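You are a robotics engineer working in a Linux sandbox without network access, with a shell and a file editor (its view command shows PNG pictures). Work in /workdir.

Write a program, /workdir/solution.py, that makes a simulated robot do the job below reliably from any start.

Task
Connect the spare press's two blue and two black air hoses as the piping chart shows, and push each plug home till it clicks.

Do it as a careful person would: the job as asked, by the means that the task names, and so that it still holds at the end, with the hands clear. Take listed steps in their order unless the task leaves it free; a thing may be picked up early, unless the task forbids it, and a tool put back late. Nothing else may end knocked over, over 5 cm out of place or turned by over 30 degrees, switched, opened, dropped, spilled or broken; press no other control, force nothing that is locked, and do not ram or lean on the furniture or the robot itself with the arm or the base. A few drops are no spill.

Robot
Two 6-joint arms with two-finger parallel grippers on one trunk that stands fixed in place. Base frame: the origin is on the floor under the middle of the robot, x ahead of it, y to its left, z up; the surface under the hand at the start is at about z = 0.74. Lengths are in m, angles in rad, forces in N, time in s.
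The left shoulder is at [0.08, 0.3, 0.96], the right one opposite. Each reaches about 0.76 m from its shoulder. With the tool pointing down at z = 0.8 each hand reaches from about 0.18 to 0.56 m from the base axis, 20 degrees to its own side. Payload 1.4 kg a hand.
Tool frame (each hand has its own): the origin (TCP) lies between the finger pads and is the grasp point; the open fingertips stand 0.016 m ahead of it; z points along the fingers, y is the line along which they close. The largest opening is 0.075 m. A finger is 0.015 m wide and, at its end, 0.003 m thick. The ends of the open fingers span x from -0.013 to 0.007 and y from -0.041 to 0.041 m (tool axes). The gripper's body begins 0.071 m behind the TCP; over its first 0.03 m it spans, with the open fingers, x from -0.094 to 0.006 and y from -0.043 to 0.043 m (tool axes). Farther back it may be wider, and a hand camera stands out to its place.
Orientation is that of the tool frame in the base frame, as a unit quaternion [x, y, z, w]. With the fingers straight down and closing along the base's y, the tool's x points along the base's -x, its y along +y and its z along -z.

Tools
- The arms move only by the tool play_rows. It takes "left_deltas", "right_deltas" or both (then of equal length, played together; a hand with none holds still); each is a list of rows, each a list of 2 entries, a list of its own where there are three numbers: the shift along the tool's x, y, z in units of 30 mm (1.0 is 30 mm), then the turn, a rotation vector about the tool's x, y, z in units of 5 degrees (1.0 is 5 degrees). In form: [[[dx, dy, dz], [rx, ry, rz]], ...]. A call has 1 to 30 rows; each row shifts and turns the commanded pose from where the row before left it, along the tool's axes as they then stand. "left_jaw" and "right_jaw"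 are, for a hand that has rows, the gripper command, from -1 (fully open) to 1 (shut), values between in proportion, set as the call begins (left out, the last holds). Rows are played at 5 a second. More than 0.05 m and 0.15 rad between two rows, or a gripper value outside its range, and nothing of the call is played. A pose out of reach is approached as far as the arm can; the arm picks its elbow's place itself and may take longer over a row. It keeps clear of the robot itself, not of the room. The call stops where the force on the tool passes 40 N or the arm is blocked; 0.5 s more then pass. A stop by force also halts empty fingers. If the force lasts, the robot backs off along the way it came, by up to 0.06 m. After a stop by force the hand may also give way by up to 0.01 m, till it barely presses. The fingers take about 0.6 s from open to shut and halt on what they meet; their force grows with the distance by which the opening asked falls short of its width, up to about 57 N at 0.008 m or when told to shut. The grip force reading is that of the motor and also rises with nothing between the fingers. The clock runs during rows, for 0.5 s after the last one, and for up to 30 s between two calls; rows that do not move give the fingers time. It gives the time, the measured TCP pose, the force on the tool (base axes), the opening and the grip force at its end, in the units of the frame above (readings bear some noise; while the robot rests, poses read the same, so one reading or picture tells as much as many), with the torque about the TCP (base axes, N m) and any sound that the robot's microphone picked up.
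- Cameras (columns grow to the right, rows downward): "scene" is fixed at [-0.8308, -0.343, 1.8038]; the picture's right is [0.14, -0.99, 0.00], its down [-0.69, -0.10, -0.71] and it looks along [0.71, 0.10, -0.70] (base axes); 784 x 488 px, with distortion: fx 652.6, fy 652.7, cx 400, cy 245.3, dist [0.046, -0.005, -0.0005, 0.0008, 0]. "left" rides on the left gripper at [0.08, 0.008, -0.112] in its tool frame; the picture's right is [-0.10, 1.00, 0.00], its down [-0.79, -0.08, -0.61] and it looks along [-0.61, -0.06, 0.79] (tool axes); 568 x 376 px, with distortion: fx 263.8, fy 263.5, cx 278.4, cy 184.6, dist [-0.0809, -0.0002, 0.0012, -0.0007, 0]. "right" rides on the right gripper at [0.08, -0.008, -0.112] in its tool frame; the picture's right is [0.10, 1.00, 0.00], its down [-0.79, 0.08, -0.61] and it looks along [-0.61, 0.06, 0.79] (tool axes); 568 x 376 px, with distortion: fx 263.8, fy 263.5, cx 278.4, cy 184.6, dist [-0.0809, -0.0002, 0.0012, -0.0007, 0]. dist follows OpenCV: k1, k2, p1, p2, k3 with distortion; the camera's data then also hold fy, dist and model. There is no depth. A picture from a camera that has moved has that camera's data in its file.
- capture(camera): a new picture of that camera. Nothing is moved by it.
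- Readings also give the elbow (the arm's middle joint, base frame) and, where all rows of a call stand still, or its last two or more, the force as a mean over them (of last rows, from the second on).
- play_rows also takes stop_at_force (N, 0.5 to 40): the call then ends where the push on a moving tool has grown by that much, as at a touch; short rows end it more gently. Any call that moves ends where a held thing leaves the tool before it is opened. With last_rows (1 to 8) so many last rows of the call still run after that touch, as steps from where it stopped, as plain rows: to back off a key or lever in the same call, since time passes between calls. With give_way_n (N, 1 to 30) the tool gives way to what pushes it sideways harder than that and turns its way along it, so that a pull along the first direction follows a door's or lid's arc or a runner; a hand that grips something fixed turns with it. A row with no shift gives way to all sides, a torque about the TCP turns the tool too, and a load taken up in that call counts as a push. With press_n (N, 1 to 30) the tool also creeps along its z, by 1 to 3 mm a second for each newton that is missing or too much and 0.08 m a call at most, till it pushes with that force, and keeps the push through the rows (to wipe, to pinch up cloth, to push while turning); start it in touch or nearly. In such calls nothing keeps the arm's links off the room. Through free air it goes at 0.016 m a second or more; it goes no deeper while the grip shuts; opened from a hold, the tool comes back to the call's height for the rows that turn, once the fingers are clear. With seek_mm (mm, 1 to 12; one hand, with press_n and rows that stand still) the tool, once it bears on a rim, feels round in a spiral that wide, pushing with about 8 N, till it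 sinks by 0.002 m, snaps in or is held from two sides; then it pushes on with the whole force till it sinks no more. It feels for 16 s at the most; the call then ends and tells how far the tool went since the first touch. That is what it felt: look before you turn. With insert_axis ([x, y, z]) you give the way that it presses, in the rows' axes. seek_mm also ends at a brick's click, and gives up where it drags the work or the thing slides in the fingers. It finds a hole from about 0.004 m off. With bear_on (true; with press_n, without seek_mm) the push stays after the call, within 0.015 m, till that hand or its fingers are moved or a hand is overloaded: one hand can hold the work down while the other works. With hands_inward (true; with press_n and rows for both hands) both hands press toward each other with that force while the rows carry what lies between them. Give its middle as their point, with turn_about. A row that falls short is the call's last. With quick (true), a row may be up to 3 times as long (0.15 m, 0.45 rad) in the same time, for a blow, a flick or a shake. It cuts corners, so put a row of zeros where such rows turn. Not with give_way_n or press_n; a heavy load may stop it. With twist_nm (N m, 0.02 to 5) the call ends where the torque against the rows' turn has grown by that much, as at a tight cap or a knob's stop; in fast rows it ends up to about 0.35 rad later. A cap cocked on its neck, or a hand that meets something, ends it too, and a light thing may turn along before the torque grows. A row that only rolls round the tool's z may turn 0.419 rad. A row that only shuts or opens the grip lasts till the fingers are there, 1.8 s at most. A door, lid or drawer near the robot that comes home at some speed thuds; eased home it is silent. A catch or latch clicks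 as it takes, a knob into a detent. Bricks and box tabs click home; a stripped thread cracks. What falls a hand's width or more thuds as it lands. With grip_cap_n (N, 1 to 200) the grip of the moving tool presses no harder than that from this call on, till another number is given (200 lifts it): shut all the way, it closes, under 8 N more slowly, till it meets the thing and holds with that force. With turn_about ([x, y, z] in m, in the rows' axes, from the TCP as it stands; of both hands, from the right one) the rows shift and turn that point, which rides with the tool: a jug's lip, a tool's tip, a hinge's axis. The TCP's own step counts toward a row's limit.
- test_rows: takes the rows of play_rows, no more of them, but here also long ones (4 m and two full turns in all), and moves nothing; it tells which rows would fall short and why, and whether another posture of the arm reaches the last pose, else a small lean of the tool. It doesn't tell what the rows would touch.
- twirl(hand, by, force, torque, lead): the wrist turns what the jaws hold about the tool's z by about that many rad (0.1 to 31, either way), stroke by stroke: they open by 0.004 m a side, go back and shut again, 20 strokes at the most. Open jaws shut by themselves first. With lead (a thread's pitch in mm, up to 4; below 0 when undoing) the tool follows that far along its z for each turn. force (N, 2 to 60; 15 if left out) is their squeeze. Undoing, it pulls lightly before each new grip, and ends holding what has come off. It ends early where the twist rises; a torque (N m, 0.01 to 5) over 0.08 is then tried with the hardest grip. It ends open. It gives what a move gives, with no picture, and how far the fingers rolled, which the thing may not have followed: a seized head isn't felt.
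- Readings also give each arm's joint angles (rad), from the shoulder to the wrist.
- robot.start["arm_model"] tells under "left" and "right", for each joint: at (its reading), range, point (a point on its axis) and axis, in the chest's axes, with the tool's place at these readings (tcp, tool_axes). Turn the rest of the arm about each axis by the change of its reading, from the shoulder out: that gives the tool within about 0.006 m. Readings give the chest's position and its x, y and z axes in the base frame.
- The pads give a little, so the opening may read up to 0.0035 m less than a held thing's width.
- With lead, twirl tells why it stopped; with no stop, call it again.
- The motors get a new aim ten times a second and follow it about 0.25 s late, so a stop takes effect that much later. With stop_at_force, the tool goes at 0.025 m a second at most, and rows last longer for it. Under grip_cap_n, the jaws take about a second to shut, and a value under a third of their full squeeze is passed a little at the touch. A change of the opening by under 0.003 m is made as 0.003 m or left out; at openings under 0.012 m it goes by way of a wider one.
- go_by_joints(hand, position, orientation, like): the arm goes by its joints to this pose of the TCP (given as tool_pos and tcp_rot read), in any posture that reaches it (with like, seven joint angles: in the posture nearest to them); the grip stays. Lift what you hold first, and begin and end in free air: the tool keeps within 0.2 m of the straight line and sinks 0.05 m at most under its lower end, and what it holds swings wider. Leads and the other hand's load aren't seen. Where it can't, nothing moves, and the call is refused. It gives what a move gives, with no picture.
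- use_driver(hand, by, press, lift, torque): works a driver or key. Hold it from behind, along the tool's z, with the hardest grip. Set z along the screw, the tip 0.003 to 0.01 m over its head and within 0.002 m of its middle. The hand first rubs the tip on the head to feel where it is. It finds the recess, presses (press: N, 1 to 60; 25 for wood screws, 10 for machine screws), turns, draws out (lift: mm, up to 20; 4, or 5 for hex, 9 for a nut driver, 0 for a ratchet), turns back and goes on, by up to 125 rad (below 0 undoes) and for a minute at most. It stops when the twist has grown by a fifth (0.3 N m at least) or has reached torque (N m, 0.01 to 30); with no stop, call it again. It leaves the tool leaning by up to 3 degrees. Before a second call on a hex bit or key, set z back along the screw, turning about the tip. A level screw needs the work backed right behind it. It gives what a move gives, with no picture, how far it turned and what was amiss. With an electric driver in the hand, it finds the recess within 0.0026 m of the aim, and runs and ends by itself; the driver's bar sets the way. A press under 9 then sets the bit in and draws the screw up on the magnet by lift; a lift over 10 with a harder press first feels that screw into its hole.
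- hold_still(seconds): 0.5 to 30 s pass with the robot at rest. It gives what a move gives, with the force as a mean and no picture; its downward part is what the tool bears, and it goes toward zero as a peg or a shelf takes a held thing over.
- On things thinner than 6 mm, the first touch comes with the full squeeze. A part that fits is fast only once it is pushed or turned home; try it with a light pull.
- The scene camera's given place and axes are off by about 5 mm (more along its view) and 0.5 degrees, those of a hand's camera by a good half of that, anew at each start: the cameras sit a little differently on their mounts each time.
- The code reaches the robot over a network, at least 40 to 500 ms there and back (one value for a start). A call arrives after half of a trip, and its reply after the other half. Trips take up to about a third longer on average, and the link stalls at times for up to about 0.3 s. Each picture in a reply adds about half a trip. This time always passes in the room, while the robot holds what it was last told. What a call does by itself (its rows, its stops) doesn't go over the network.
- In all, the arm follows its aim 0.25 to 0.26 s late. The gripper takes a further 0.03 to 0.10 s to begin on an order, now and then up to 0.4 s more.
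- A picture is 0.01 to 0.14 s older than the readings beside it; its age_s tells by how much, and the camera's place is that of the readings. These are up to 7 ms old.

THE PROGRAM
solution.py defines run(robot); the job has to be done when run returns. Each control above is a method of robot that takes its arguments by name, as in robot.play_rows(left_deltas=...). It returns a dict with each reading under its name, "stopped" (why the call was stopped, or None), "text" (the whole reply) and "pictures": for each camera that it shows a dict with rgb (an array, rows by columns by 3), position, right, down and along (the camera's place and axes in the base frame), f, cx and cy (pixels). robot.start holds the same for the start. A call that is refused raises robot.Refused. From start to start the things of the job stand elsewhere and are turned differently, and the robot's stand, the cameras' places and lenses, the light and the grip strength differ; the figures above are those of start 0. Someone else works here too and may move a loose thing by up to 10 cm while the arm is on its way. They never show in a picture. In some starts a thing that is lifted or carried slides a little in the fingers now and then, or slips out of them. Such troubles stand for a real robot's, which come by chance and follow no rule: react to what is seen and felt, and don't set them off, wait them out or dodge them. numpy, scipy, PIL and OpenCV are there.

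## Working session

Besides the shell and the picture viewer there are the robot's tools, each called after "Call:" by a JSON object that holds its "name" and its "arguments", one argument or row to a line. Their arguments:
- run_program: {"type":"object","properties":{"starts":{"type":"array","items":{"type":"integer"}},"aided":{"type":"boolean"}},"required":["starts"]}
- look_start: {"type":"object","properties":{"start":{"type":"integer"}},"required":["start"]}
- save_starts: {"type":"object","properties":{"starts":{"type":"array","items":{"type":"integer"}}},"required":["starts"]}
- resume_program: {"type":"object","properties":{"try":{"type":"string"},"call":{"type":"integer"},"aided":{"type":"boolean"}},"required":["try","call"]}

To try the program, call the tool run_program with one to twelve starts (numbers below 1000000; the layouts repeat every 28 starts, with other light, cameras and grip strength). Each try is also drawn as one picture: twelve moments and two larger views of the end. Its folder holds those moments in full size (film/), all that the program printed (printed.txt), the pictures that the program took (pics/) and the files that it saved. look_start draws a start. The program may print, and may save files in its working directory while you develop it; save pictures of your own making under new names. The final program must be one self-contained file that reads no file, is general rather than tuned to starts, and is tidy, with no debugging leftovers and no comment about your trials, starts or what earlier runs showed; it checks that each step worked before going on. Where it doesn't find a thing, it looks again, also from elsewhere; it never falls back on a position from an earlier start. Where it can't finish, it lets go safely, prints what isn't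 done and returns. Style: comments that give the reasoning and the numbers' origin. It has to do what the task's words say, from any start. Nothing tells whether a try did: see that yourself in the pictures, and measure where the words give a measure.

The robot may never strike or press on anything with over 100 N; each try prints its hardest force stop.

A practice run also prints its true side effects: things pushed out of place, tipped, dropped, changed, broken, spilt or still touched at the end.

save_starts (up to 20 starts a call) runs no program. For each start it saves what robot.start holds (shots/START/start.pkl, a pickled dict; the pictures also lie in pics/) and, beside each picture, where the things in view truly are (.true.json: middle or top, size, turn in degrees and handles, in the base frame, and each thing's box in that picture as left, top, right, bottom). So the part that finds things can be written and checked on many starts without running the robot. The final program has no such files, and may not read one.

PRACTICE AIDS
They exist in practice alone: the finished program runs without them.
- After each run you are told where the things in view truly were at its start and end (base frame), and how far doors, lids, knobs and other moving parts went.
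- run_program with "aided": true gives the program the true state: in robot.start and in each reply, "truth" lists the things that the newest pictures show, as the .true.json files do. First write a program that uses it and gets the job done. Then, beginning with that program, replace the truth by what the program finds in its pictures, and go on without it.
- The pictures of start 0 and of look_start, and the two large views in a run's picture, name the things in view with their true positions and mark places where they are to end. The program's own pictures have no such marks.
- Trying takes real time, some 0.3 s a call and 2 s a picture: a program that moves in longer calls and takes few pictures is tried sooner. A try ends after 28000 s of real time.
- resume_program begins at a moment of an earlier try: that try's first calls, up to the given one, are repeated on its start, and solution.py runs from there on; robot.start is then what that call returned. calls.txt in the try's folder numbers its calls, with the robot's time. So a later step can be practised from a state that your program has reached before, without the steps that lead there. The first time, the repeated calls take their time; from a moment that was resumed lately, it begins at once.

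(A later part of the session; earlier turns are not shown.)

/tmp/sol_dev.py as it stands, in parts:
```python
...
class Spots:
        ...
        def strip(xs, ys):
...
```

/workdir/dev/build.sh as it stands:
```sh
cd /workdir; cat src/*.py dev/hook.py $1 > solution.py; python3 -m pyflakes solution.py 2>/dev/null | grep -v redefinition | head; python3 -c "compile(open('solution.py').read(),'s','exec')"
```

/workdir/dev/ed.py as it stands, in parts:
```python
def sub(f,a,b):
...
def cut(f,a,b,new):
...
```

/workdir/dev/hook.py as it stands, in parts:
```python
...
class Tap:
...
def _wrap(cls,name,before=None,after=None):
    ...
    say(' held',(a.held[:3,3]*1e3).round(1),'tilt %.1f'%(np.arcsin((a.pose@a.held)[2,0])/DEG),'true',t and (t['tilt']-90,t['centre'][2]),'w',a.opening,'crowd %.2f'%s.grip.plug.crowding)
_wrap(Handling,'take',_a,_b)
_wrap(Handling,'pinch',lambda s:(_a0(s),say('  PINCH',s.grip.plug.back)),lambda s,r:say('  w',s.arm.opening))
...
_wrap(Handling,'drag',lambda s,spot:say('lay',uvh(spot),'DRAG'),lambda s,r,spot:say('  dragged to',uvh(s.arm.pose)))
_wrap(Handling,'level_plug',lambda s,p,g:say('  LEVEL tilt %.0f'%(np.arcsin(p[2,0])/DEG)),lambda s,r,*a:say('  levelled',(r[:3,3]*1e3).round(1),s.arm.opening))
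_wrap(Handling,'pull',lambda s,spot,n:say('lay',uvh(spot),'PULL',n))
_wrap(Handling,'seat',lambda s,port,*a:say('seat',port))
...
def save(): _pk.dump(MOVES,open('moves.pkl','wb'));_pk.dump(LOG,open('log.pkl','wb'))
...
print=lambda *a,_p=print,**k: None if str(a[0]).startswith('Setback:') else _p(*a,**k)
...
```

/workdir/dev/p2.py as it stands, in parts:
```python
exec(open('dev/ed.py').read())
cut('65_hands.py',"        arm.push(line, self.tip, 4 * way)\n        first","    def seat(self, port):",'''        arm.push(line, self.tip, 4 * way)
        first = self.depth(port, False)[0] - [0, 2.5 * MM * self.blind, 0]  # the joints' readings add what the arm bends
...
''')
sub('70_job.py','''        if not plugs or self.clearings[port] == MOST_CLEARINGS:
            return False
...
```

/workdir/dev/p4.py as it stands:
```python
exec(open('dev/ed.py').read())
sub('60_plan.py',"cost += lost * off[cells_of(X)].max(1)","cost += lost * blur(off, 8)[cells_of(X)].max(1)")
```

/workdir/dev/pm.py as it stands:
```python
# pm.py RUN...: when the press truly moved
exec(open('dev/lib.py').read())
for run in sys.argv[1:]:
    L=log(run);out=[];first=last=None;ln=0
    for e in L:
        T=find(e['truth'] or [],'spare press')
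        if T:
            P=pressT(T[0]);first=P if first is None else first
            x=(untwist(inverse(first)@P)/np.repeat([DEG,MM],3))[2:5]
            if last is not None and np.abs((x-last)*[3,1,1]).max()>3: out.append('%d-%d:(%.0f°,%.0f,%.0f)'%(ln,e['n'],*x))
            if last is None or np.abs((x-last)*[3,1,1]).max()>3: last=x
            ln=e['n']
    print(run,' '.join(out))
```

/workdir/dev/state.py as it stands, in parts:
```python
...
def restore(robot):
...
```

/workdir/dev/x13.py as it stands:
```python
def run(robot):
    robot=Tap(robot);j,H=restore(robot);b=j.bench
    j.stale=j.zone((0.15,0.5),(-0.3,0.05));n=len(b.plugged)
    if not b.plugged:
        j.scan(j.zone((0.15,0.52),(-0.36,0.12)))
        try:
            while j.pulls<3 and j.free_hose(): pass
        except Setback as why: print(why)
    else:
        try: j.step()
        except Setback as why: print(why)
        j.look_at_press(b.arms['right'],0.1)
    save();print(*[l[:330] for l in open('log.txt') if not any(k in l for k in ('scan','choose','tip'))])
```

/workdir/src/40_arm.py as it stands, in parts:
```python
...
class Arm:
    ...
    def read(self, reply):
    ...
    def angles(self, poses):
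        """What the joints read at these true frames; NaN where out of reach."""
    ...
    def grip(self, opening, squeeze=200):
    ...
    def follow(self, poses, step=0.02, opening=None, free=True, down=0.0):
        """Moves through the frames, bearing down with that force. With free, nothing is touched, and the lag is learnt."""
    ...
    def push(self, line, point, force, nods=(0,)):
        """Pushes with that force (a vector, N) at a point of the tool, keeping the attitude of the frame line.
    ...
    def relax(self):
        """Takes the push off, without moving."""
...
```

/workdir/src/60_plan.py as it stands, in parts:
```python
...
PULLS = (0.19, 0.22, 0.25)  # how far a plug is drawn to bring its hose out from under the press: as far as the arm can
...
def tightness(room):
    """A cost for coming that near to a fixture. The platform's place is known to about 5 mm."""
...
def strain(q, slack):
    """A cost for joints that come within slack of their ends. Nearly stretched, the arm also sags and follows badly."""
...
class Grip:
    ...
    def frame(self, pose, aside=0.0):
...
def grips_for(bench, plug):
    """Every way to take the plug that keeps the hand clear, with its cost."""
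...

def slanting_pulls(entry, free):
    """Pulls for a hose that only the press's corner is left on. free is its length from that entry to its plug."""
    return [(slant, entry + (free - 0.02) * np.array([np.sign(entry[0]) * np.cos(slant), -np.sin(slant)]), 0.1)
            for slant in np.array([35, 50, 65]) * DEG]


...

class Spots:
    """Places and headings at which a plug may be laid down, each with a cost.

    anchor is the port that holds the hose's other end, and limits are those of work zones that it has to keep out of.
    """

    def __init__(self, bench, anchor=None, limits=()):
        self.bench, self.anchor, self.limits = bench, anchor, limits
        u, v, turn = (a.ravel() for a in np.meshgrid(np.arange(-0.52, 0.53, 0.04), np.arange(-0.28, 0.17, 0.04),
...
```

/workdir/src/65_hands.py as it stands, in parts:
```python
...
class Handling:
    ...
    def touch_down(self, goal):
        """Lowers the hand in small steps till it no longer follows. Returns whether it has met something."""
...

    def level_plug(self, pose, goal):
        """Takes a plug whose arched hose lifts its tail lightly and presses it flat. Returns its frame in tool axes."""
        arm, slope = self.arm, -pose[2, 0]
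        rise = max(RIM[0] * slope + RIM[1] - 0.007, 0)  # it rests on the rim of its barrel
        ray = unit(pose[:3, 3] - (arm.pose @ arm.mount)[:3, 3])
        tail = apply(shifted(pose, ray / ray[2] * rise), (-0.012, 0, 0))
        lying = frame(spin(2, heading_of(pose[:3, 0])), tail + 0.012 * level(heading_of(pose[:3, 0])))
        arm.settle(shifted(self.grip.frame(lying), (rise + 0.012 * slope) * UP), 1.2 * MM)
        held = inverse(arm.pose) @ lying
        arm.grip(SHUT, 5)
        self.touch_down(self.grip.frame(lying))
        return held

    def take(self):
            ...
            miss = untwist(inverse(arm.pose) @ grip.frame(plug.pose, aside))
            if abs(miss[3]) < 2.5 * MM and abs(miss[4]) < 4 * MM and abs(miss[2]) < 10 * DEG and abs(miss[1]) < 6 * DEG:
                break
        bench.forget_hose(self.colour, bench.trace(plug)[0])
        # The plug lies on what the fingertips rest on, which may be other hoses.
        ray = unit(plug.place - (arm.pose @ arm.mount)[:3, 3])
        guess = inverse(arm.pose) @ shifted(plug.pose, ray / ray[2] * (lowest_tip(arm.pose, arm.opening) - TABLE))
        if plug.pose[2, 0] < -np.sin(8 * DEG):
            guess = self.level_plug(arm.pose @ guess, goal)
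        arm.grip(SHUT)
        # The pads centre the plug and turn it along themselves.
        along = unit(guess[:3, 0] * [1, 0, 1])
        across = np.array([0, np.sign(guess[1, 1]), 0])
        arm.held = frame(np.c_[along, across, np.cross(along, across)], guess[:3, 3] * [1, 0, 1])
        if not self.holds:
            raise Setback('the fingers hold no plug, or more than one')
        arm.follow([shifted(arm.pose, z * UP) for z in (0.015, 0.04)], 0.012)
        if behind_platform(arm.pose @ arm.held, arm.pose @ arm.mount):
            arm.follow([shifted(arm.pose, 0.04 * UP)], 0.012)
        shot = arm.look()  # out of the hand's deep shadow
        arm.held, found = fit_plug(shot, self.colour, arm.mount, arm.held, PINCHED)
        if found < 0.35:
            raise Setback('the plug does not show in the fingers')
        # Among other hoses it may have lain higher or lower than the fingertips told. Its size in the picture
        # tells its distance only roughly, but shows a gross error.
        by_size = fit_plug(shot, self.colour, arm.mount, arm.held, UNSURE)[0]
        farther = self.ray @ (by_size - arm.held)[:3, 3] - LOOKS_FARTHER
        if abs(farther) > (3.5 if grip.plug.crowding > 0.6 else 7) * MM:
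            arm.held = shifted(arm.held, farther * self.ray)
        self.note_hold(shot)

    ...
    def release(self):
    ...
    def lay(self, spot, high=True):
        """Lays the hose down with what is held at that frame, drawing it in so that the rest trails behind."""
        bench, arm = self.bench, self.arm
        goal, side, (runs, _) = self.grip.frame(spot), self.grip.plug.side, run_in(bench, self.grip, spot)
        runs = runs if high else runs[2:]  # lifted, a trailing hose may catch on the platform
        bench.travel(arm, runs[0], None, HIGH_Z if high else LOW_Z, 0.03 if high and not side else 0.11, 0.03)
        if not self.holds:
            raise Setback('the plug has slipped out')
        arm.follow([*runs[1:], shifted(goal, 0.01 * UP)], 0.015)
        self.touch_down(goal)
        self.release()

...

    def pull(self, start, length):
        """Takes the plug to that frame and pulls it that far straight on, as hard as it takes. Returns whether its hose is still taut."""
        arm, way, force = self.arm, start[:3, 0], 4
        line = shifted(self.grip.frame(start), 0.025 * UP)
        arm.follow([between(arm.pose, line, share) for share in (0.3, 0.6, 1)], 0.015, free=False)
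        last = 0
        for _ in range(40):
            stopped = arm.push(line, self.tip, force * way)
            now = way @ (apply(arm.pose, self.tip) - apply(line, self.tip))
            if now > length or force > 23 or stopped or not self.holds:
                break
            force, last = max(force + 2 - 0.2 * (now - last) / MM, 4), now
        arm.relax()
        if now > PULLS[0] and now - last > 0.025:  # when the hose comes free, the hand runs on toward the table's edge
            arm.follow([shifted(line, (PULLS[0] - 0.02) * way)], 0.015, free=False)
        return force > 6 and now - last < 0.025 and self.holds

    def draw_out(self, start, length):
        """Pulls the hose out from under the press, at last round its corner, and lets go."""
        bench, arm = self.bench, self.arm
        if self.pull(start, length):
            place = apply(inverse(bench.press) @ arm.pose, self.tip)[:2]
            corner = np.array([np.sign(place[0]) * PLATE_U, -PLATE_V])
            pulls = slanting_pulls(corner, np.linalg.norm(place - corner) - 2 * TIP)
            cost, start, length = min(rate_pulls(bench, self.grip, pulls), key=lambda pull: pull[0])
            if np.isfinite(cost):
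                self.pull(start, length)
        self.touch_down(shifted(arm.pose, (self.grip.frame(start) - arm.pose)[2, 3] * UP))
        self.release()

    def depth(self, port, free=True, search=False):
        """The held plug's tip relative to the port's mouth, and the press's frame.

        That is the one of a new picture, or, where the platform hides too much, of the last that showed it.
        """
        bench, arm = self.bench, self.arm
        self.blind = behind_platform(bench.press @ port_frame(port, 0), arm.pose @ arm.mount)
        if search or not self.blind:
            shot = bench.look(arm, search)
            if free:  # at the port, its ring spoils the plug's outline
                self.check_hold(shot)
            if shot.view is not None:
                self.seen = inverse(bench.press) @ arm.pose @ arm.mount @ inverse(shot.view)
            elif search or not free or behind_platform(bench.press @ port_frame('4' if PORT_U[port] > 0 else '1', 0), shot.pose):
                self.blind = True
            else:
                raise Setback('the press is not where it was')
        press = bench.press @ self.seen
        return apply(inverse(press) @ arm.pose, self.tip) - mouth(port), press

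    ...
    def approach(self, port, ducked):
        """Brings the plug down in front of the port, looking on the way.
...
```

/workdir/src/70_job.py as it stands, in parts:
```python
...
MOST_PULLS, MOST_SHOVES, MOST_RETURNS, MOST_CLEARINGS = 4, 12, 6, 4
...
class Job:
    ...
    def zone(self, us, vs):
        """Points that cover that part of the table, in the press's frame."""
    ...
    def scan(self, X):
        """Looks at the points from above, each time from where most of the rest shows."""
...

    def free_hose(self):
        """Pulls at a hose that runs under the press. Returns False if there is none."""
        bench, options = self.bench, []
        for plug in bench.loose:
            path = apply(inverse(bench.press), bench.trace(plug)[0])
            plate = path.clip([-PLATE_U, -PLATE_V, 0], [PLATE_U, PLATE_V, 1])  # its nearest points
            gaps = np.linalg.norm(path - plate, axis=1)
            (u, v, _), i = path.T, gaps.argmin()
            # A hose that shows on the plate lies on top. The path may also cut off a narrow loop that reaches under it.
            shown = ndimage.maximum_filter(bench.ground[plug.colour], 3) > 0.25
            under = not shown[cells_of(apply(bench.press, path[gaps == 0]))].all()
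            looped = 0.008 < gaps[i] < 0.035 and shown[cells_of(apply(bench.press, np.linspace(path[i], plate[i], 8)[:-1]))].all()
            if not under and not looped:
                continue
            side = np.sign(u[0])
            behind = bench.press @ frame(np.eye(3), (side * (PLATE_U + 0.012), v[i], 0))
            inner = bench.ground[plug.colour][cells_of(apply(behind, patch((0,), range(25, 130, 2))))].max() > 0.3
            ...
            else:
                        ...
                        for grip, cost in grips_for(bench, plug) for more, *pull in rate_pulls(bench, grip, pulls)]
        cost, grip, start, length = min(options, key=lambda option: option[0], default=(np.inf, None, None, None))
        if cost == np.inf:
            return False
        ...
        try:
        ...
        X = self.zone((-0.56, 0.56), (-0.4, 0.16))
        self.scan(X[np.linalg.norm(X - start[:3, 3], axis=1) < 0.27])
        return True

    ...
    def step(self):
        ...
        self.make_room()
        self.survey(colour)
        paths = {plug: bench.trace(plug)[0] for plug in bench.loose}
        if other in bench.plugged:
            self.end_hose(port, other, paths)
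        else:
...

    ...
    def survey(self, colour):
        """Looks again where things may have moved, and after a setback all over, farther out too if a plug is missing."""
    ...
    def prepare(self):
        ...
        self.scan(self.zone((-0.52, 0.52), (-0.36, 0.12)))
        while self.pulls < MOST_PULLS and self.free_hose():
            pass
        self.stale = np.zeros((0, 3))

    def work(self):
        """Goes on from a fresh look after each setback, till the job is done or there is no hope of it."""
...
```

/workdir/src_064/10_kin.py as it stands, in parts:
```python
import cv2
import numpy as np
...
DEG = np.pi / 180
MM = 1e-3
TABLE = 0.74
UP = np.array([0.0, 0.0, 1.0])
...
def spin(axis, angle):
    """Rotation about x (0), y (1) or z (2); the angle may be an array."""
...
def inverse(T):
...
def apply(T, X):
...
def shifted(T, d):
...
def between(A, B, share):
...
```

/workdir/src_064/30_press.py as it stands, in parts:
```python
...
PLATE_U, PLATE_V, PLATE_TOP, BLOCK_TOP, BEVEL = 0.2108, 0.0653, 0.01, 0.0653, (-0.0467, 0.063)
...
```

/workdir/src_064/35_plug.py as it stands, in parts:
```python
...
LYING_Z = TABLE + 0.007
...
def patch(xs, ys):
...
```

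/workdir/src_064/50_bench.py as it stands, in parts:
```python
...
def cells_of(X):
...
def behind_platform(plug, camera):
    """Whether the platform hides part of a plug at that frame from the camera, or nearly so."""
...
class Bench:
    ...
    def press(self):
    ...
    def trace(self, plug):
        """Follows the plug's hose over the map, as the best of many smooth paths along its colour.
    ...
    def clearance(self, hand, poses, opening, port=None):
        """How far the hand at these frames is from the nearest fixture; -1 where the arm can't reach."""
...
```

```bash
cd /workdir && cat > dev/seatstat.py <<'EOF'
import glob,re,sys,collections
S=[]
for f in sorted(sum((glob.glob('runs/%s_start*/log.txt'%p) for p in sys.argv[1:]),[])):
    lay=int(f.split('start')[1].split('/')[0])%28;cur=None
    for l in open(f):
        n=int(l[1:l.index(']')]);t=l[l.index(']')+1:].strip()
        if t.startswith('seat '): cur=dict(run=f.split('/')[1],lay=lay,port=t[5:],n=n,fed=0,short=0,res='?',tips=[]);S.append(cur)
        elif cur is not None:
            if t.startswith('fed'): cur['fed']+=1
            if 'short by' in t or "robot's body" in t: cur['short']+=1
            if t.startswith('tip'): cur['tips'].append(t.split('true')[-1])
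            if 'snap' in t: cur['res']='ok';cur=None
            elif t.startswith('SETBACK') and ('go into' in t or 'line_up' in t or 'approach' in t or 'duck' in t or 'feed' in t): cur['res']=t[8:45];cur=None
            elif t.startswith(('scan','take')): cur=None
for s in S: s['blind']=len(s['tips'])>3 and s['tips'][-1]==s['tips'][-2]==s['tips'][-3]
for k,g in (('blind',[s for s in S if s['blind']]),('seen',[s for s in S if not s['blind']])):
    print(k,len(g),'ok',sum(s['res']=='ok' for s in g),'feds',sorted(collections.Counter(s['fed'] for s in g).items()),'with short',sum(s['short']>0 for s in g))
for s in S:
    if s['res']!='ok' or s['fed']>2: print(s['run'],s['lay'],s['port'],s['n'],'fed',s['fed'],'short',s['short'],'blind' if s['blind'] else '',s['res'])
EOF
python3 dev/seatstat.py 061 062 063 064
```

```text
blind 30 ok 28 feds [(1, 27), (2, 2), (4, 1)] with short 4
seen 205 ok 185 feds [(0, 9), (1, 170), (2, 18), (3, 2), (4, 5), (5, 1)] with short 10
061_start72 16 4 656 fed 0 short 2  the arm fell short ['bring', 'seat', 
061_start83 27 2 611 fed 4 short 0  the plug sits badly in the fingers ['
061_start83 27 2 770 fed 4 short 0  the plug sits badly in the fingers ['
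061_start85 1 3 340 fed 2 short 0  the plug sits badly in the fingers ['
061_start85 1 RIGHT A 627 fed 1 short 0  the plug does not go into port RIGHT 
061_start88 4 2 438 fed 3 short 0  ok
061_start93 9 3 253 fed 4 short 4  the plug does not go into port 3 ['wo
063_start104 20 1 1229 fed 0 short 0  the plug sits badly in the fingers ['
063_start105 21 2 459 fed 5 short 0  the plug does not go into port 2 ['wo
063_start109 25 LEFT A 697 fed 1 short 0  the plug does not go into port LEFT A
063_start111 27 4 805 fed 3 short 0  the plug does not go into port 4 ['wo
063_start111 27 4 943 fed 4 short 0  the plug does not go into port 4 ['wo
063_start97 13 1 809 fed 2 short 50 blind the plug does not go into port 1 ['wo
063_start97 13 1 1031 fed 0 short 2  the arm fell short ['bring', 'seat', 
063_start97 13 1 1129 fed 0 short 2  the arm fell short ['bring', 'seat', 
063_start97 13 1 1298 fed 0 short 2  the arm fell short ['bring', 'seat', 
063_start97 13 1 1444 fed 0 short 2  the arm fell short ['bring', 'seat', 
063_start97 13 1 1539 fed 4 short 0 blind the plug does not go into port 1 ['wo
063_start97 13 1 1752 fed 0 short 2  the arm fell short ['bring', 'seat', 
064_start125 13 RIGHT B 654 fed 4 short 0  the plug sits badly in the fingers ['
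064_start158 18 3 315 fed 1 short 0  the plug does not go into port 3 ['wo
064_start160 20 2 629 fed 0 short 0  the plug sits badly in the fingers ['
064_start160 20 2 849 fed 0 short 4  the plug sits badly in the fingers ['
```

```bash
cd /workdir && awk -F'[][]' '$2>=640 && $2<=720' runs/064_start125/log.txt | grep -v choose | cut -c1-150 | head -42; echo; awk -F'[][]' '$2>=310 && $2<=362' runs/064_start158/log.txt | grep -v choose | cut -c1-150 | head -30
```

```text
[654]  held [-8.3 -0.  12.6] tilt 0.9 true (0, 0.783) w 0.0121 crowd 0.00 gt 0
[654] seat RIGHT B
[657]   SLID [ 0.   0.   0.  -2.8 -0.3 -3. ]
[657]   tip [ -1.2 -16.5  46.2] [ 0. -1.]   true [ -0.1 -15.6  52.6] dir [4. 5.] press [298. 487.]
[659]   tip [  0.4 -13.2  20.5] [ 0. -0.]   true [  2.1 -12.   27. ] dir [5. 6.] press [298. 487.]
[661]   tip [ -0.8 -14.9  -1.4] [ 0. -0.]   true [  0.4 -13.5   4.6] dir [4. 5.] press [298. 487.]
[665]   tip [-1.1 -6.7 -0.6] [-0. -0.]   true [ 0.6 -5.7  6. ] dir [4. 6.] press [298. 487.]
[669]   tip [-0.7 -4.3 -1.8] [-0. -0.]   true [ 0.4 -2.9  5. ] dir [4. 6.] press [298. 487.]
[672]   tip [ 0.4 -2.5  1.1] [-0.  0.]   true [ 2.1 -1.4  8. ] dir [5. 6.] press [298. 487.]
[677]   fed [-0.2 -0.4 -0.6]
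[679]   tip [ 0.3 -1.2 -0.8] [ 0. -1.]   true [1.6 0.1 5.6] dir [4. 5.] press [298. 487.]
[679]   pushes 4:0.1/-0^0.0
[683]   tip [-2.5 -2.9 -3.4] [-0. -1.]   true [-0.9 -4.4  5.6] dir [4. 5.] press [298. 487.]
[687]   tip [-0.5 -4.8  0.3] [0. 0.]   true [ 1.1 -7.1  9. ] dir [5. 6.] press [298. 487.]
[692]   fed [-1.4  2.6 -1.2]
[694]   tip [-0.1  1.8 -0.6] [ 0. -1.]   true [0.9 0.7 8.6] dir [4. 5.] press [298. 487.]
[696]   tip [-0.   2.  -0.6] [ 0. -0.]   true [0.9 0.7 8.6] dir [4. 5.] press [298. 487.]
[696]   pushes 4:4.1/-0^0.0 11:5.8/0^0.1
[700]   tip [-2.4 -1.9 -0. ] [-0. -0.]   true [-1.  -3.   8.6] dir [4. 5.] press [298. 487.]
[705]   tip [-0.3 -4.8  0.2] [-0.  0.]   true [ 1.4 -6.4  9. ] dir [4. 6.] press [298. 487.]
[710]   fed [ 0.3  2.5 -1.1]
[712]   tip [ 1.9  1.7 -0.5] [ 0. -0.]   true [3.4 0.1 8.6] dir [5. 5.] press [298. 487.]
[714]   tip [ 1.9  1.9 -0.4] [1. 0.]   true [3.4 0.1 9. ] dir [5. 6.] press [298. 487.]
[714]   pushes 4:3.9/-1^0.0 11:5.9/-0^0.0
[718]   tip [ 1.3 -6.  -3.5] [0. 0.]   true [ 3.2 -7.7  5. ] dir [5. 6.] press [298. 487.]

[315]  held [-9.7  0.2 12.7] tilt 0.4 true (1, 0.786) w 0.0125 crowd 0.00 gt 0
[315] seat 3
[319]   duck (-96,-81,0) z 768 blu[ 239 -261  744]^747 bla[-459  -69  744]^747 bla[-112 -182  763]^785
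[322]   tip [ -1.2 -10.6  24.7] [ 0. -0.]   true [ -1.  -13.8  29.2] dir [2. 1.] press [ 310. -484.]
[323]   tip [ -1.4 -12.   24.3] [-0. -0.]   true [ -1.  -13.8  29.2] dir [2. 1.] press [ 310. -484.]
[324]   tip [ -2.  -14.8  -2.6] [-0. -0.]   true [ -1.  -13.8  29.2] dir [2. 1.] press [ 310. -484.]
[327]   tip [-0.1 -4.6  1. ] [-0.  0.]   true [ -1.  -13.8  29.2] dir [2. 1.] press [ 310. -484.]
[330]   tip [ 0.7 -4.  -0.2] [ 0. -0.]   true [ -1.  -13.8  29.2] dir [2. 1.] press [ 310. -484.]
[333]   tip [ 0.7 -3.8 -0.7] [-0. -0.]   true [ -1.  -13.8  29.2] dir [2. 1.] press [ 310. -484.]
[341]   fed [-1.5  2.1 -0.9]
[342]   tip [-1.4  4.4 -0.5] [ 0. -0.]   true [ -1.  -13.8  29.2] dir [2. 1.] press [ 310. -484.]
[343]   tip [-1.4  9.3 -0.2] [-0.  2.]   true [ -1.  -13.8  29.2] dir [2. 1.] press [ 310. -484.]
[343]   tip [-1.4  9.3 -0.2] [-0.  2.]   true [ -1.  -13.8  29.2] dir [2. 1.] press [ 310. -484.]
[344]   tip [-1.2 11.3 -0.6] [0. 1.]   true [ -1.  -13.8  29.2] dir [2. 1.] press [ 310. -484.]
[345]   tip [-1.3 11.7 -1.7] [0. 1.]   true [ -1.  -13.8  29.2] dir [2. 1.] press [ 310. -484.]
[346]   tip [-1.3 11.4 -2. ] [1. 1.]   true [ -1.  -13.8  29.2] dir [2. 1.] press [ 310. -484.]
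[347]   tip [-1.3 11.3 -2.4] [1. 1.]   true [ -1.  -13.8  29.2] dir [2. 1.] press [ 310. -484.]
[348]   tip [-2.2  8.2 -3.1] [ 1. -3.]   true [ -1.  -13.8  29.2] dir [2. 1.] press [ 310. -484.]
[351]   tip [-0.5  8.2 13.6] [1. 1.]   true [-7.8 -2.3  4.3] dir [-24. -36.] press [ 311. -485.]
[351]   pushes 4:4.4/-0^0.0 11:9.3/-0^0.1 15:11.3/0^-0.8 16:11.7/-1^-0.8 17:11.4/-1^-0.1 18:11.3/-2^0.8 20:8.3/-3B^2.0 21:10.7/15B^3.2
[355] SETBACK the plug does not go into port 3 ['work', 'step', 'end_hose', 'bring', 'seat'] openings [0.0198, 0.0122]
[356] lay (-280,-79,45) (False,)
```

```bash
cd /workdir && cat > /tmp/e.py <<'EOF'
exec(open('dev/ed.py').read())
sub('65_hands.py', """        arm.follow([shifted(arm.pose, z * UP) for z in (0.015, 0.04)], 0.012)
        if behind_platform(""", """        arm.follow([shifted(arm.pose, z * UP) for z in (0.015, 0.04)], 0.012)

    def measure_hold(self):
        arm = self.arm
        if behind_platform(""")
sub('65_hands.py', "if abs(farther) > (3.5 if grip.plug.crowding > 0.6 else 7) * MM:", "if abs(farther) > (3.5 if self.grip.plug.crowding > 0.6 else 7) * MM:")
sub('65_hands.py', """        bench, arm = self.bench, self.arm
        self.approach(port, anchor""", """        bench, arm = self.bench, self.arm
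        self.measure_hold()
        self.approach(port, anchor""")
sub('dev/hook.py', "_wrap(Handling,'take',_a,_b)", "_wrap(Handling,'take',_a);_wrap(Handling,'measure_hold',None,_b)")
sub('dev/hook.py', "lambda s,p,g:say", "lambda s,p:say")
sub('65_hands.py', "def level_plug(self, pose, goal):", "def level_plug(self, pose):")
sub('65_hands.py', "self.level_plug(arm.pose @ guess, goal)", "self.level_plug(arm.pose @ guess)")
EOF
python3 /tmp/e.py; sh dev/build.sh "dev/state.py dev/x13.py"; cat dev/s.sh
```

```text
# s.sh RUN [from [to]]: one line for each grip
awk -F'[][]' -v a=${2:-0} -v b=${3:-99999} '$2>=a && $2<=b' /workdir/runs/$1/log.txt | grep -a "\] take\|\] lay\|\] seat\|SETBACK\|PINCH\|heard\|shoved" | sed "s/openings.*//; s/\['run.*//; s/\['[a-z_]*', .*//; s/ flip 0//; s/ roll 0//; s/ pitch / p/; s/ crowd / c/; s/SETBACK/!!/; s/(False,)/low/; s/(True,)//; s/ *> \['heard: \([a-z]*\).*/ \1/; s/ moved.*//; s/the plug //" | awk '/take|shoved/{printf "\n%s",$0;next}{sub(/^\[[0-9]*\] */,"");printf " | %s",$0}'; echo
```

Call:
{"name": "resume_program", "arguments": {
  "try": "064_start158",
  "call": 99,
  "aided": true
}}

```text
start 158: the program ran to its end; ended at 419 s after 122 calls; force stops 0; side effects: none; picture: runs/068_start158/film.png
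truly, at the start (base frame, m): blue air hose middle [-0.04, -0.552, 0.747]; blue hose plug middle [-0.152, -0.525, 0.747], turned -118.0 degrees; blue hose plug middle [-0.132, -0.489, 0.747], turned -127.0 degrees; blue hose plug middle [0.001, -0.525, 0.747], turned -86.0 degrees; blue hose plug middle [0.008, -0.486, 0.747], turned -89.0 degrees; black air hose middle [0.493, -0.057, 0.746]; black hose plug middle [0.588, -0.12, 0.747], turned 43.0 degrees; black hose plug middle [0.559, -0.148, 0.747], turned 35.0 degrees; black air hose middle [0.418, -0.065, 0.744]; black hose plug middle [0.495, -0.149, 0.747], turned 28.0 degrees; black hose plug middle [0.46, -0.17, 0.747], turned 22.0 degrees; spare press middle [0.279, -0.438, 0.789], turned -137.0 degrees; piping chart middle [0.486, -0.559, 0.873], turned -130.0 degrees
truly, at the end (base frame, m): blue air hose middle [-0.036, -0.519, 0.743]; blue hose plug middle [-0.15, -0.518, 0.747], turned -101.0 degrees; blue hose plug middle [-0.142, -0.492, 0.747], turned -107.0 degrees; blue air hose middle [0.01, -0.509, 0.747]; blue hose plug middle [-0.17, -0.549, 0.748], turned 49.0 degrees; blue hose plug middle [0.061, -0.41, 0.747], turned -158.0 degrees; black air hose middle [0.493, -0.057, 0.746]; black hose plug middle [0.588, -0.12, 0.747], turned 43.0 degrees; black hose plug middle [0.559, -0.148, 0.747], turned 35.0 degrees; black air hose middle [0.418, -0.065, 0.744]; black hose plug middle [0.495, -0.149, 0.747], turned 28.0 degrees; black hose plug middle [0.46, -0.17, 0.747], turned 22.0 degrees; spare press middle [0.275, -0.431, 0.789], turned -140.0 degrees
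064_start158:99
[13] take blue (265,-119,-135) right flip 0 pitch 18 roll 10 crowd 0.53
 [56] lay (275,36,-90) PULL 0.25
 [84]   pushes 4:27.8/10^0.0 4:47.2/9^0.0 4:54.6/2^0.0 5:57.0/-1^0.0 6:58.8/-0^0.0 8:61.0/-2^0.0 9:63.0/-2^0.0 11:64.8/-1^0.0 12:66.8/-2^0.0 14:72.1/0^0.0 15:78.9/2^0.0 16:84.6/-1^0.0 17:93.7/-1^0.0 17:103.9/0^0.0 17:113.7/-1^0.0 17:121.1/0^0.0 17:128.7/0^0.0 18:137.7/0^0.0 18:147.0/-0^0.0 18:154.3/0^0.0 19:162.0/-0^0.0 19:168.4/ [85] lay (389,-190,-125) PULL 0.1
 [102]   pushes 4:9.5/1^0.0 4:18.2/6^0.0 4:21.0/2^0.0 6:23.2/2^0.0 7:26.5/3^0.0 9:28.7/2^0.0 10:30.5/2^0.0 12:31.0/0^0.0 14:31.1/-0^0.0 16:31.6/-0^0.0 18:32.5/-0^0.0 20:34.0/0^0.0 21:37.1/0^0.0 23:45.3/2^0.0 23:53.7/2^0.0 23:56.9/1^0.0
```

Call:
{"name": "resume_program", "arguments": {
  "try": "063_start130",
  "call": 39,
  "aided": true
}}

```text
start 130: the program ran to its end; ended at 268 s after 98 calls; force stops 0; side effects: none; picture: runs/069_start130/film.png
truly, at the start (base frame, m): blue air hose middle [-0.04, -0.552, 0.747]; blue hose plug middle [-0.152, -0.525, 0.747], turned -118.0 degrees; blue hose plug middle [-0.132, -0.489, 0.747], turned -127.0 degrees; blue air hose middle [0.116, -0.523, 0.744]; blue hose plug middle [0.001, -0.525, 0.747], turned -86.0 degrees; blue hose plug middle [0.008, -0.486, 0.747], turned -89.0 degrees; black air hose middle [0.493, -0.057, 0.746]; black hose plug middle [0.588, -0.12, 0.747], turned 43.0 degrees; black hose plug middle [0.559, -0.148, 0.747], turned 35.0 degrees; black air hose middle [0.418, -0.065, 0.744]; black hose plug middle [0.495, -0.149, 0.747], turned 28.0 degrees; black hose plug middle [0.46, -0.17, 0.747], turned 22.0 degrees; spare press middle [0.279, -0.438, 0.789], turned -137.0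 degrees; piping chart middle [0.486, -0.559, 0.873], turned -130.0 degrees
truly, at the end (base frame, m): blue air hose middle [-0.037, -0.521, 0.743]; blue hose plug middle [-0.15, -0.516, 0.747], turned -105.0 degrees; blue hose plug middle [-0.142, -0.492, 0.747], turned -108.0 degrees; blue air hose middle [0.014, -0.511, 0.747]; blue hose plug middle [-0.167, -0.553, 0.748], turned -12.0 degrees; blue hose plug middle [0.068, -0.408, 0.747], turned -167.0 degrees; black air hose middle [0.493, -0.057, 0.746]; black hose plug middle [0.588, -0.12, 0.747], turned 43.0 degrees; black hose plug middle [0.559, -0.148, 0.747], turned 35.0 degrees; black air hose middle [0.418, -0.065, 0.744]; black hose plug middle [0.495, -0.149, 0.747], turned 28.0 degrees; black hose plug middle [0.46, -0.17, 0.747], turned 22.0 degrees; spare press middle [0.276, -0.433, 0.789], turned -139.0 degrees
063_start130:39
[16] take blue (261,-123,-146) right flip 0 pitch 18 roll 0 crowd 0.66
 [33] lay (279,34,-90) PULL 0.22
 [61]   pushes 4:28.8/11^0.0 4:44.4/8^0.0 4:49.3/3^0.0 5:51.7/1^0.0 7:53.2/-0^0.0 8:54.9/-1^0.0 10:56.5/-1^0.0 12:59.3/-2^0.0 13:61.9/-1^0.0 14:64.9/-1^0.0 16:70.2/1^0.0 17:77.4/2^0.0 17:84.8/1^0.0 18:94.8/2^0.0 18:104.6/2^0.0 18:114.1/1^0.0 18:122.3/0^0.0 18:135.4/3^0.0 18:148.6/4^0.0 17:160.0/3^0.0 17:164.3/-2^0.0 18:166.2/-2^0 [62] lay (391,-191,-125) PULL 0.1
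 [78]   pushes 4:9.6/2^0.0 4:16.2/4^0.0 5:18.7/2^0.0 6:20.8/3^0.0 8:22.5/2^0.0 9:24.1/2^0.0 11:25.8/2^0.0 13:27.0/1^0.0 15:27.5/1^0.0 16:28.6/1^0.0 18:30.1/1^0.0 20:31.7/1^0.0 22:37.9/1^0.0 22:43.8/4^0.0 23:48.3/2^0.0
```

```bash
cd /workdir && python3 dev/maps.py 066_start160:999 068_start158:999 069_start130:999
```

```text
(no output)
```

View /tmp/a.png

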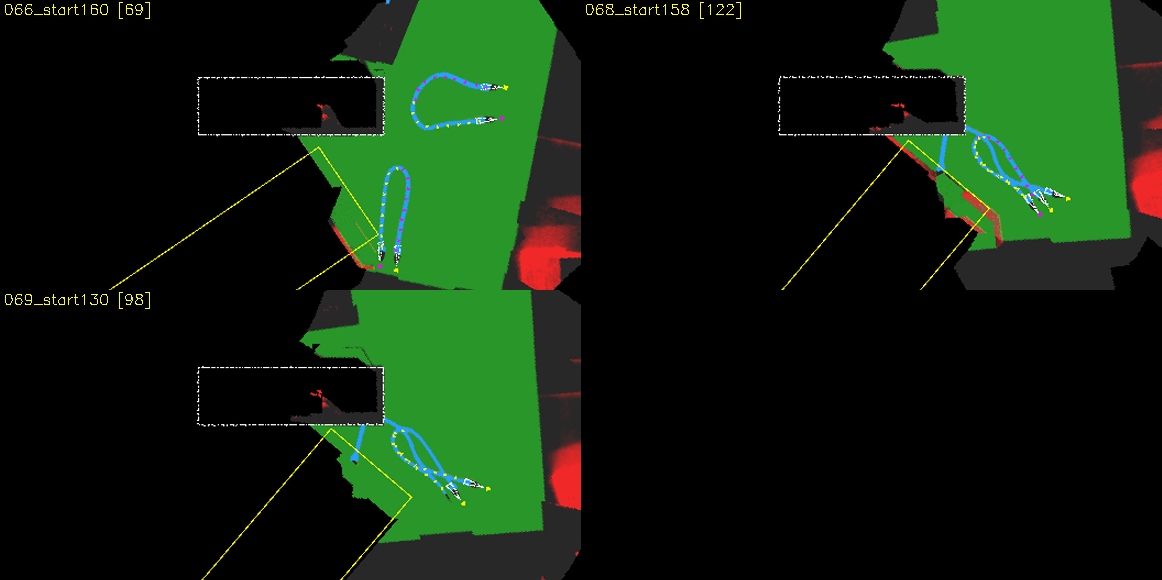

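```bash
cd /workdir && sh dev/s.sh 061_start102 0 700 | uniq -f1 | cut -c1-150; python3 dev/pm.py 061_start102 060_start74 063_start130;  python3 dev/maps.py 064_start158:232,481,532,575 061_start102:125,200
```

```text
[36] take blue (263,-125,-143) right p18 c0.58 | lay (280,39,-89) PULL 0.19
[155] shoved RIGHT A 0.03 F 23.0209
[161] take black (-341,-51,-21) right p12 c0.06 | seat LEFT B | snap
[223] take black (-270,-136,49) right p0 c0.50 | seat 3 | snap
[284] take blue (257,-75,-150) right p6 c0.01 | PINCH 0.17 | lay (-360,-250,0) 
[338] take blue (289,-169,-159) right p12 c0.43 | PINCH 0.164 | lay (319,-204,0) 
[381] take blue (344,-44,-12) right p12 c0.16 | seat RIGHT A | snap
[443] take blue (308,-111,-42) right p12 c0.00 | seat 2 | snap
[508] take black (-472,-153,16) right p24 c0.07 | PINCH 0.17 | lay (319,-210,0) 
[559] take black (376,-42,-23) right p12 c0.02 | seat RIGHT B | snap
[629] take black (295,-133,-57) right p6 c0.01 | seat 4 | snap
[681] take blue (-359,-236,14) right p12 c0.36 | PINCH 0.164 | lay (-203,-122,29) 
061_start102 70-112:(1°,1,4) 118-155:(11°,8,39) 768-774:(11°,7,43)
060_start74 
063_start130 154-197:(3°,2,9) 203-223:(7°,5,24) 225-248:(8°,5,29) 388-420:(22°,8,77) 693-699:(24°,6,85) 1109-1132:(32°,16,60) 1136-1162:(28°,27,49) 1165-1194:(33°,34,32)
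```

View /tmp/a.png

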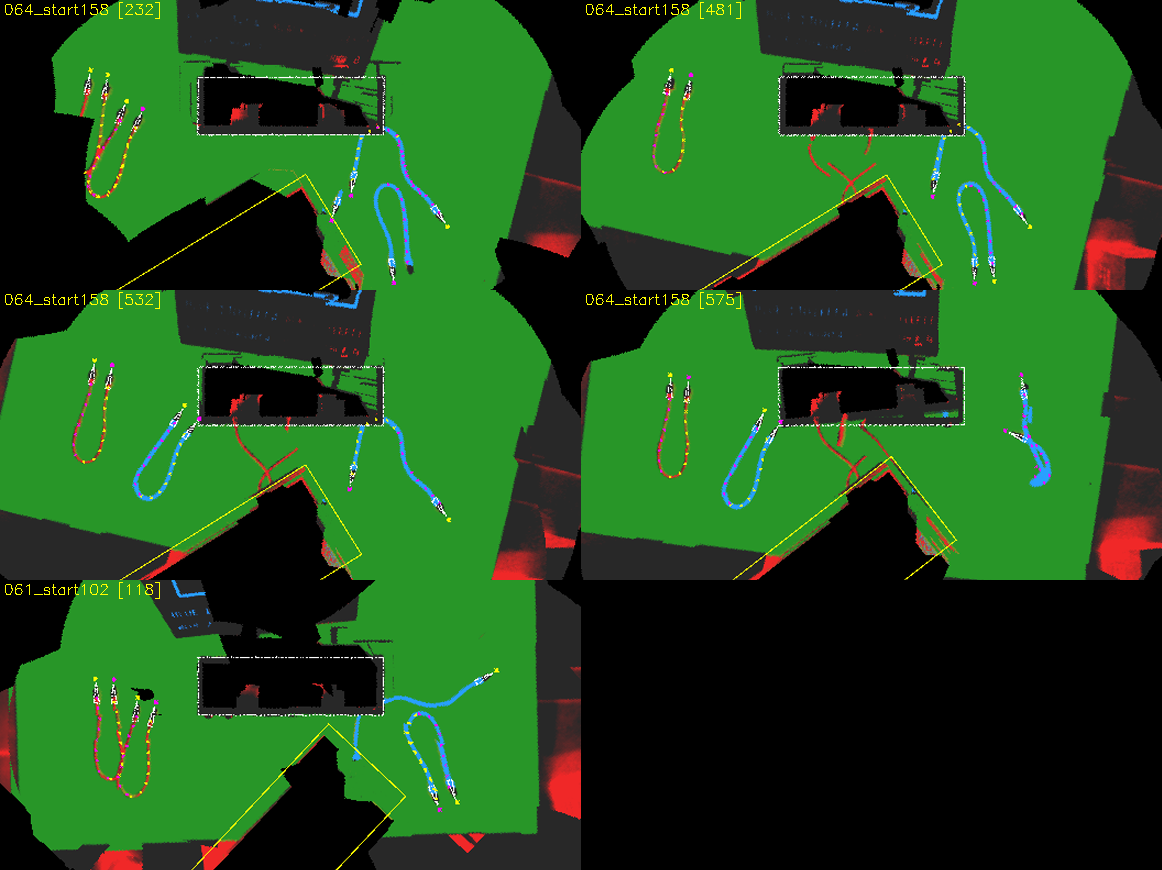

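```bash
cd /workdir && cat > /tmp/e.py <<'EOF'
exec(open('dev/ed.py').read())
cut('60_plan.py', "def slanting_pulls(entry, free):", "class Spots:", '''def pulls_for(bench, plug):
    """Ways to pull the plug's hose out from under the press, if it is there: a cost, the plug's frame at the start, the length."""
    path = apply(inverse(bench.press), bench.trace(plug)[0])
    plate = path.clip([-PLATE_U, -PLATE_V, 0], [PLATE_U, PLATE_V, 1])  # its nearest points
    gaps = np.linalg.norm(path - plate, axis=1)
    nearest, i = path[gaps == gaps.min()], gaps.argmin()
    (u, v, _), side, free = path[i], np.sign(path[0, 0]), 0.008 * i
    # A hose that shows on the plate lies on top. The path may also cut off a narrow loop that reaches under it.
    shown = ndimage.maximum_filter(bench.ground[plug.colour], 3) > 0.25
    under = not shown[cells_of(apply(bench.press, path[gaps == 0]))].all()
    looped = 0.008 < gaps[i] < 0.035 and shown[cells_of(apply(bench.press, np.linspace(path[i], plate[i], 8)[:-1]))].all()
    if not under and not looped:
        return
    behind = bench.press @ frame(np.eye(3), (side * (PLATE_U + 0.012), v, 0))
    inner = shown[cells_of(apply(behind, patch((0,), range(25, 130, 2))))].any()
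    # The outer leg is pulled along the press's length, since across that the press would ride along on the hose.
    # What is then left under the corner has to be peeled out square to itself: lengthwise, it holds 40 N.
    if free < 0.21 and not inner:
        pulls = [(-25 * length, 0, (side * (PLATE_U + 0.07), nearest[:, 1].max() - 0.025), length) for length in PULLS]
    else:
        square = np.arctan2(*np.abs(nearest[-1] - nearest[0] + [0, 0.002, 0])[:2])
        pulls = [(2 * abs(slant - square) + 3 * inner - 2, slant, (u + side * (free - 0.02) * np.cos(slant), v - (free - 0.02) * np.sin(slant)), 0.1)
                 for slant in np.arange(5, 85, 15) * DEG]
    for cost, slant, place, length in pulls:
        yield cost - 60 * (side * u + v), bench.press @ frame(spin(2, np.arccos(side) - side * slant), (*place, LYING_Z - TABLE)), length


''')
cut('70_job.py', "    def free_hose(self):", "        cost, grip, start, length = min(", '''    def free_hose(self):
        """Pulls at a hose that runs under the press. Returns False if there is none."""
        bench, options = self.bench, []
        for plug in bench.loose if self.pulls < MOST_PULLS and not bench.plugged else ():
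            pulls = list(pulls_for(bench, plug))
            for (grip, cost), (more, start, length) in itertools.product(grips_for(bench, plug) if pulls else (), pulls):
                poses = shifted(grip.frame(start), np.outer((0, length), start[:3, 0]) + 0.025 * UP)
                ends = tightness(bench.clearance(grip.hand, poses, 0.014)) + strain(bench.arms[grip.hand].angles(poses), 0.3)
                options.append((cost + more + ends.max(), grip, start, length))
''')
sub('70_job.py', "        while self.pulls < MOST_PULLS and self.free_hose():\n            pass\n", "        self.free_hose()\n")
sub('70_job.py', "        self.survey(colour)\n", "        self.survey(colour)\n        if self.free_hose():\n            return\n")
sub('70_job.py', """        self.scan(X[np.linalg.norm(X - start[:3, 3], axis=1) < 0.27])
""", """        self.stale = X[np.linalg.norm(X - start[:3, 3], axis=1) < 0.27]
""")
sub('70_job.py', """        self.free_hose()
        self.stale = np.zeros((0, 3))
""", """        self.stale = np.zeros((0, 3))
        self.free_hose()
""")
cut('65_hands.py', "    def pull(self, start, length):", "    def depth(self", '''    def draw_out(self, start, length):
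        """Takes the plug to that frame, pulls it that far straight on with as much force as it takes, and lets go."""
        arm, way, force = self.arm, start[:3, 0], 4
        line = shifted(self.grip.frame(start), 0.025 * UP)
        arm.follow([between(arm.pose, line, share) for share in (0.3, 0.6, 1)], 0.015, free=False)
        last = 0
        for _ in range(40):
            stopped = arm.push(line, self.tip, force * way)
            now = way @ (apply(arm.pose, self.tip) - apply(line, self.tip))
            if now > length or force > 23 or stopped or not self.holds:
                break
            force, last = max(force + 2 - 0.2 * (now - last) / MM, 4), now
        arm.relax()
        if now > length - 0.05 and now - last > 0.025:  # when the hose comes free, the hand runs on toward the table's edge
            now = min(length, PULLS[0]) - 0.02
            arm.follow([shifted(line, now * way)], 0.015, free=False)
        self.touch_down(shifted(line, now * way - 0.025 * UP))
        self.release()

''')
sub('dev/hook.py', "_wrap(Handling,'pull',", "_wrap(Handling,'draw_out',")
EOF
python3 /tmp/e.py; head -20 src/10_kin.py; sed -i 's/^import cv2/import itertools\n\nimport cv2/' src/10_kin.py;  python3 dev/d5.py 064_start158:37 064_start158:170 064_start158:232 064_start160:33 064_start160:84  063_start111:39 063_start97:37 063_start130:203 063_start108:32 063_start132:110 061_start88:39 064_start139:37 064_start139:100 064_start125:160
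```

```text
import cv2
import numpy as np
from scipy import ndimage
from scipy.sparse import csr_matrix
from scipy.sparse.csgraph import dijkstra
from scipy.spatial.transform import Rotation

DEG = np.pi / 180
MM = 1e-3
TABLE = 0.74
UP = np.array([0.0, 0.0, 1.0])
PLATFORM = np.array([(-0.08, -0.43, 0.8), (0.16, 0.43, 0.855)])  # the robot's own, seen in the pictures


# ---------------------------------------------------------------- frames

def unit(v):
    v = np.asarray(v, float)
    return v / np.maximum(np.linalg.norm(v, axis=-1, keepdims=True), 1e-12)

064_start158:37
  take (261,-122,-145) right 0
  pull (280,38,-90) 0.25
064_start158:170
False
064_start158:232
  take (335,-246,-144) right 0
  pull (296,-239,-154) 0.1
064_start160:33
  take (277,-166,-167) right 0
  pull (280,18,-90) 0.19
064_start160:84
  take (413,-114,-138) right 0
  pull (430,-114,-110) 0.1
063_start111:39
False
063_start97:37
False
063_start130:203
  take (282,-115,-128) right 0
  pull (280,-96,-90) 0.25
063_start108:32
  take (277,-235,-170) right 1
  pull (280,-82,-90) 0.22
063_start132:110
  take (244,-176,-163) right 0
  pull (292,-65,-94) 0.1
061_start88:39
False
064_start139:37
False
064_start139:100
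False
064_start125:160
False
```

```bash
cd /workdir && cat > /tmp/e.py <<'EOF'
exec(open('dev/ed.py').read())
sub('60_plan.py', """        pulls = [(2 * abs(slant - square) + 3 * inner - 2, slant, (u + side * (free - 0.02) * np.cos(slant), v - (free - 0.02) * np.sin(slant)), 0.1)
                 for slant in np.arange(5, 85, 15) * DEG]
""", """        pulls = [(2 * abs(slant - square) + 3 * inner - 2, slant, (u, v) + (free - 0.02) * np.array([side * np.cos(slant), -np.sin(slant)]), 0.1)
                 for slant in square + np.array([0, -12, 12, 24]) * DEG]
""")
sub('70_job.py', """        self.stale = np.zeros((0, 3))
        self.free_hose()
""", """        while self.free_hose():
            self.scan(self.stale)
        self.stale = np.zeros((0, 3))
""")
EOF
python3 /tmp/e.py; grep -n "csr_matrix\|dijkstra" src/*.py | head; python3 dev/d5.py 064_start158:232 064_start160:84 063_start132:110 061_start76:115
cat > dev/x13.py <<'EOF'
def run(robot):
    robot=Tap(robot);j,H=restore(robot);b=j.bench
    j.stale=j.zone((0.15,0.52),(-0.36,0.12));j.scan(j.stale);j.pulls=1
    try:
        while j.pulls<3 and j.free_hose(): j.scan(j.stale)
    except Setback as why: print(why)
    save();print(*[l[:330] for l in open('log.txt') if not any(k in l for k in ('scan','choose','tip'))])
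EOF
python3 dev/mkstate.py 064_start160:84 064_start158:232 && sh dev/build.sh "dev/state.py dev/x13.py"
```

```text
src/10_kin.py:6:from scipy.sparse import csr_matrix
src/10_kin.py:7:from scipy.sparse.csgraph import dijkstra
064_start158:232
  take (335,-246,-144) right 0
  pull (274,-248,-161) 0.1
064_start160:84
  take (413,-114,-138) right 0
  pull (421,-135,-115) 0.1
063_start132:110
  take (244,-176,-163) right 0
  pull (292,-62,-93) 0.1
061_start76:115
  take (243,-173,-166) right 0
  pull (285,-63,-90) 0.1
```

Call:
{"name": "resume_program", "arguments": {
  "try": "064_start158",
  "call": 232,
  "aided": true
}}

```text
start 158: the program crashed; ended at 489 s after 16 calls; force stops 0; side effects: none; picture: runs/070_start158/film.png
truly, at the start (base frame, m): blue air hose middle [-0.04, -0.552, 0.747]; blue hose plug middle [-0.152, -0.525, 0.747], turned -118.0 degrees; blue hose plug middle [-0.132, -0.489, 0.747], turned -127.0 degrees; blue hose plug middle [0.001, -0.525, 0.747], turned -86.0 degrees; blue hose plug middle [0.008, -0.486, 0.747], turned -89.0 degrees; black air hose middle [0.493, -0.057, 0.746]; black hose plug middle [0.588, -0.12, 0.747], turned 43.0 degrees; black hose plug middle [0.559, -0.148, 0.747], turned 35.0 degrees; black air hose middle [0.418, -0.065, 0.744]; black hose plug middle [0.495, -0.149, 0.747], turned 28.0 degrees; black hose plug middle [0.46, -0.17, 0.747], turned 22.0 degrees; spare press middle [0.279, -0.438, 0.789], turned -137.0 degrees; piping chart middle [0.486, -0.559, 0.873], turned -130.0 degrees
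truly, at the end (base frame, m): blue air hose middle [-0.04, -0.526, 0.744]; blue hose plug middle [-0.154, -0.519, 0.747], turned -106.0 degrees; blue hose plug middle [-0.143, -0.491, 0.747], turned -112.0 degrees; blue air hose middle [0.045, -0.558, 0.745]; black air hose middle [0.493, -0.057, 0.746]; black hose plug middle [0.588, -0.12, 0.747], turned 43.0 degrees; black hose plug middle [0.559, -0.148, 0.747], turned 35.0 degrees; black air hose middle [0.418, -0.065, 0.744]; black hose plug middle [0.495, -0.149, 0.747], turned 28.0 degrees; black hose plug middle [0.46, -0.17, 0.747], turned 22.0 degrees
064_start160:84
Traceback (most recent call last):
  File "solution.py", line 2408, in run
    save();print(*[l[:330] for l in open('log.txt') if not any(k in l for k in ('scan','choose','tip'))])
           ~~~~~^^^^^^^^^^^^^^^^^^^^^^^^^^^^^^^^^^^^^^^^^^^^^^^^^^^^^^^^^^^^^^^^^^^^^^^^^^^^^^^^^^^^^^^^^
  File "solution.py", line 2386, in <lambda>
    print=lambda *a,_p=print,**k: None if str(a[0]).startswith('Setback:') else _p(*a,**k)
                                              ~^^^
IndexError: tuple index out of range
```

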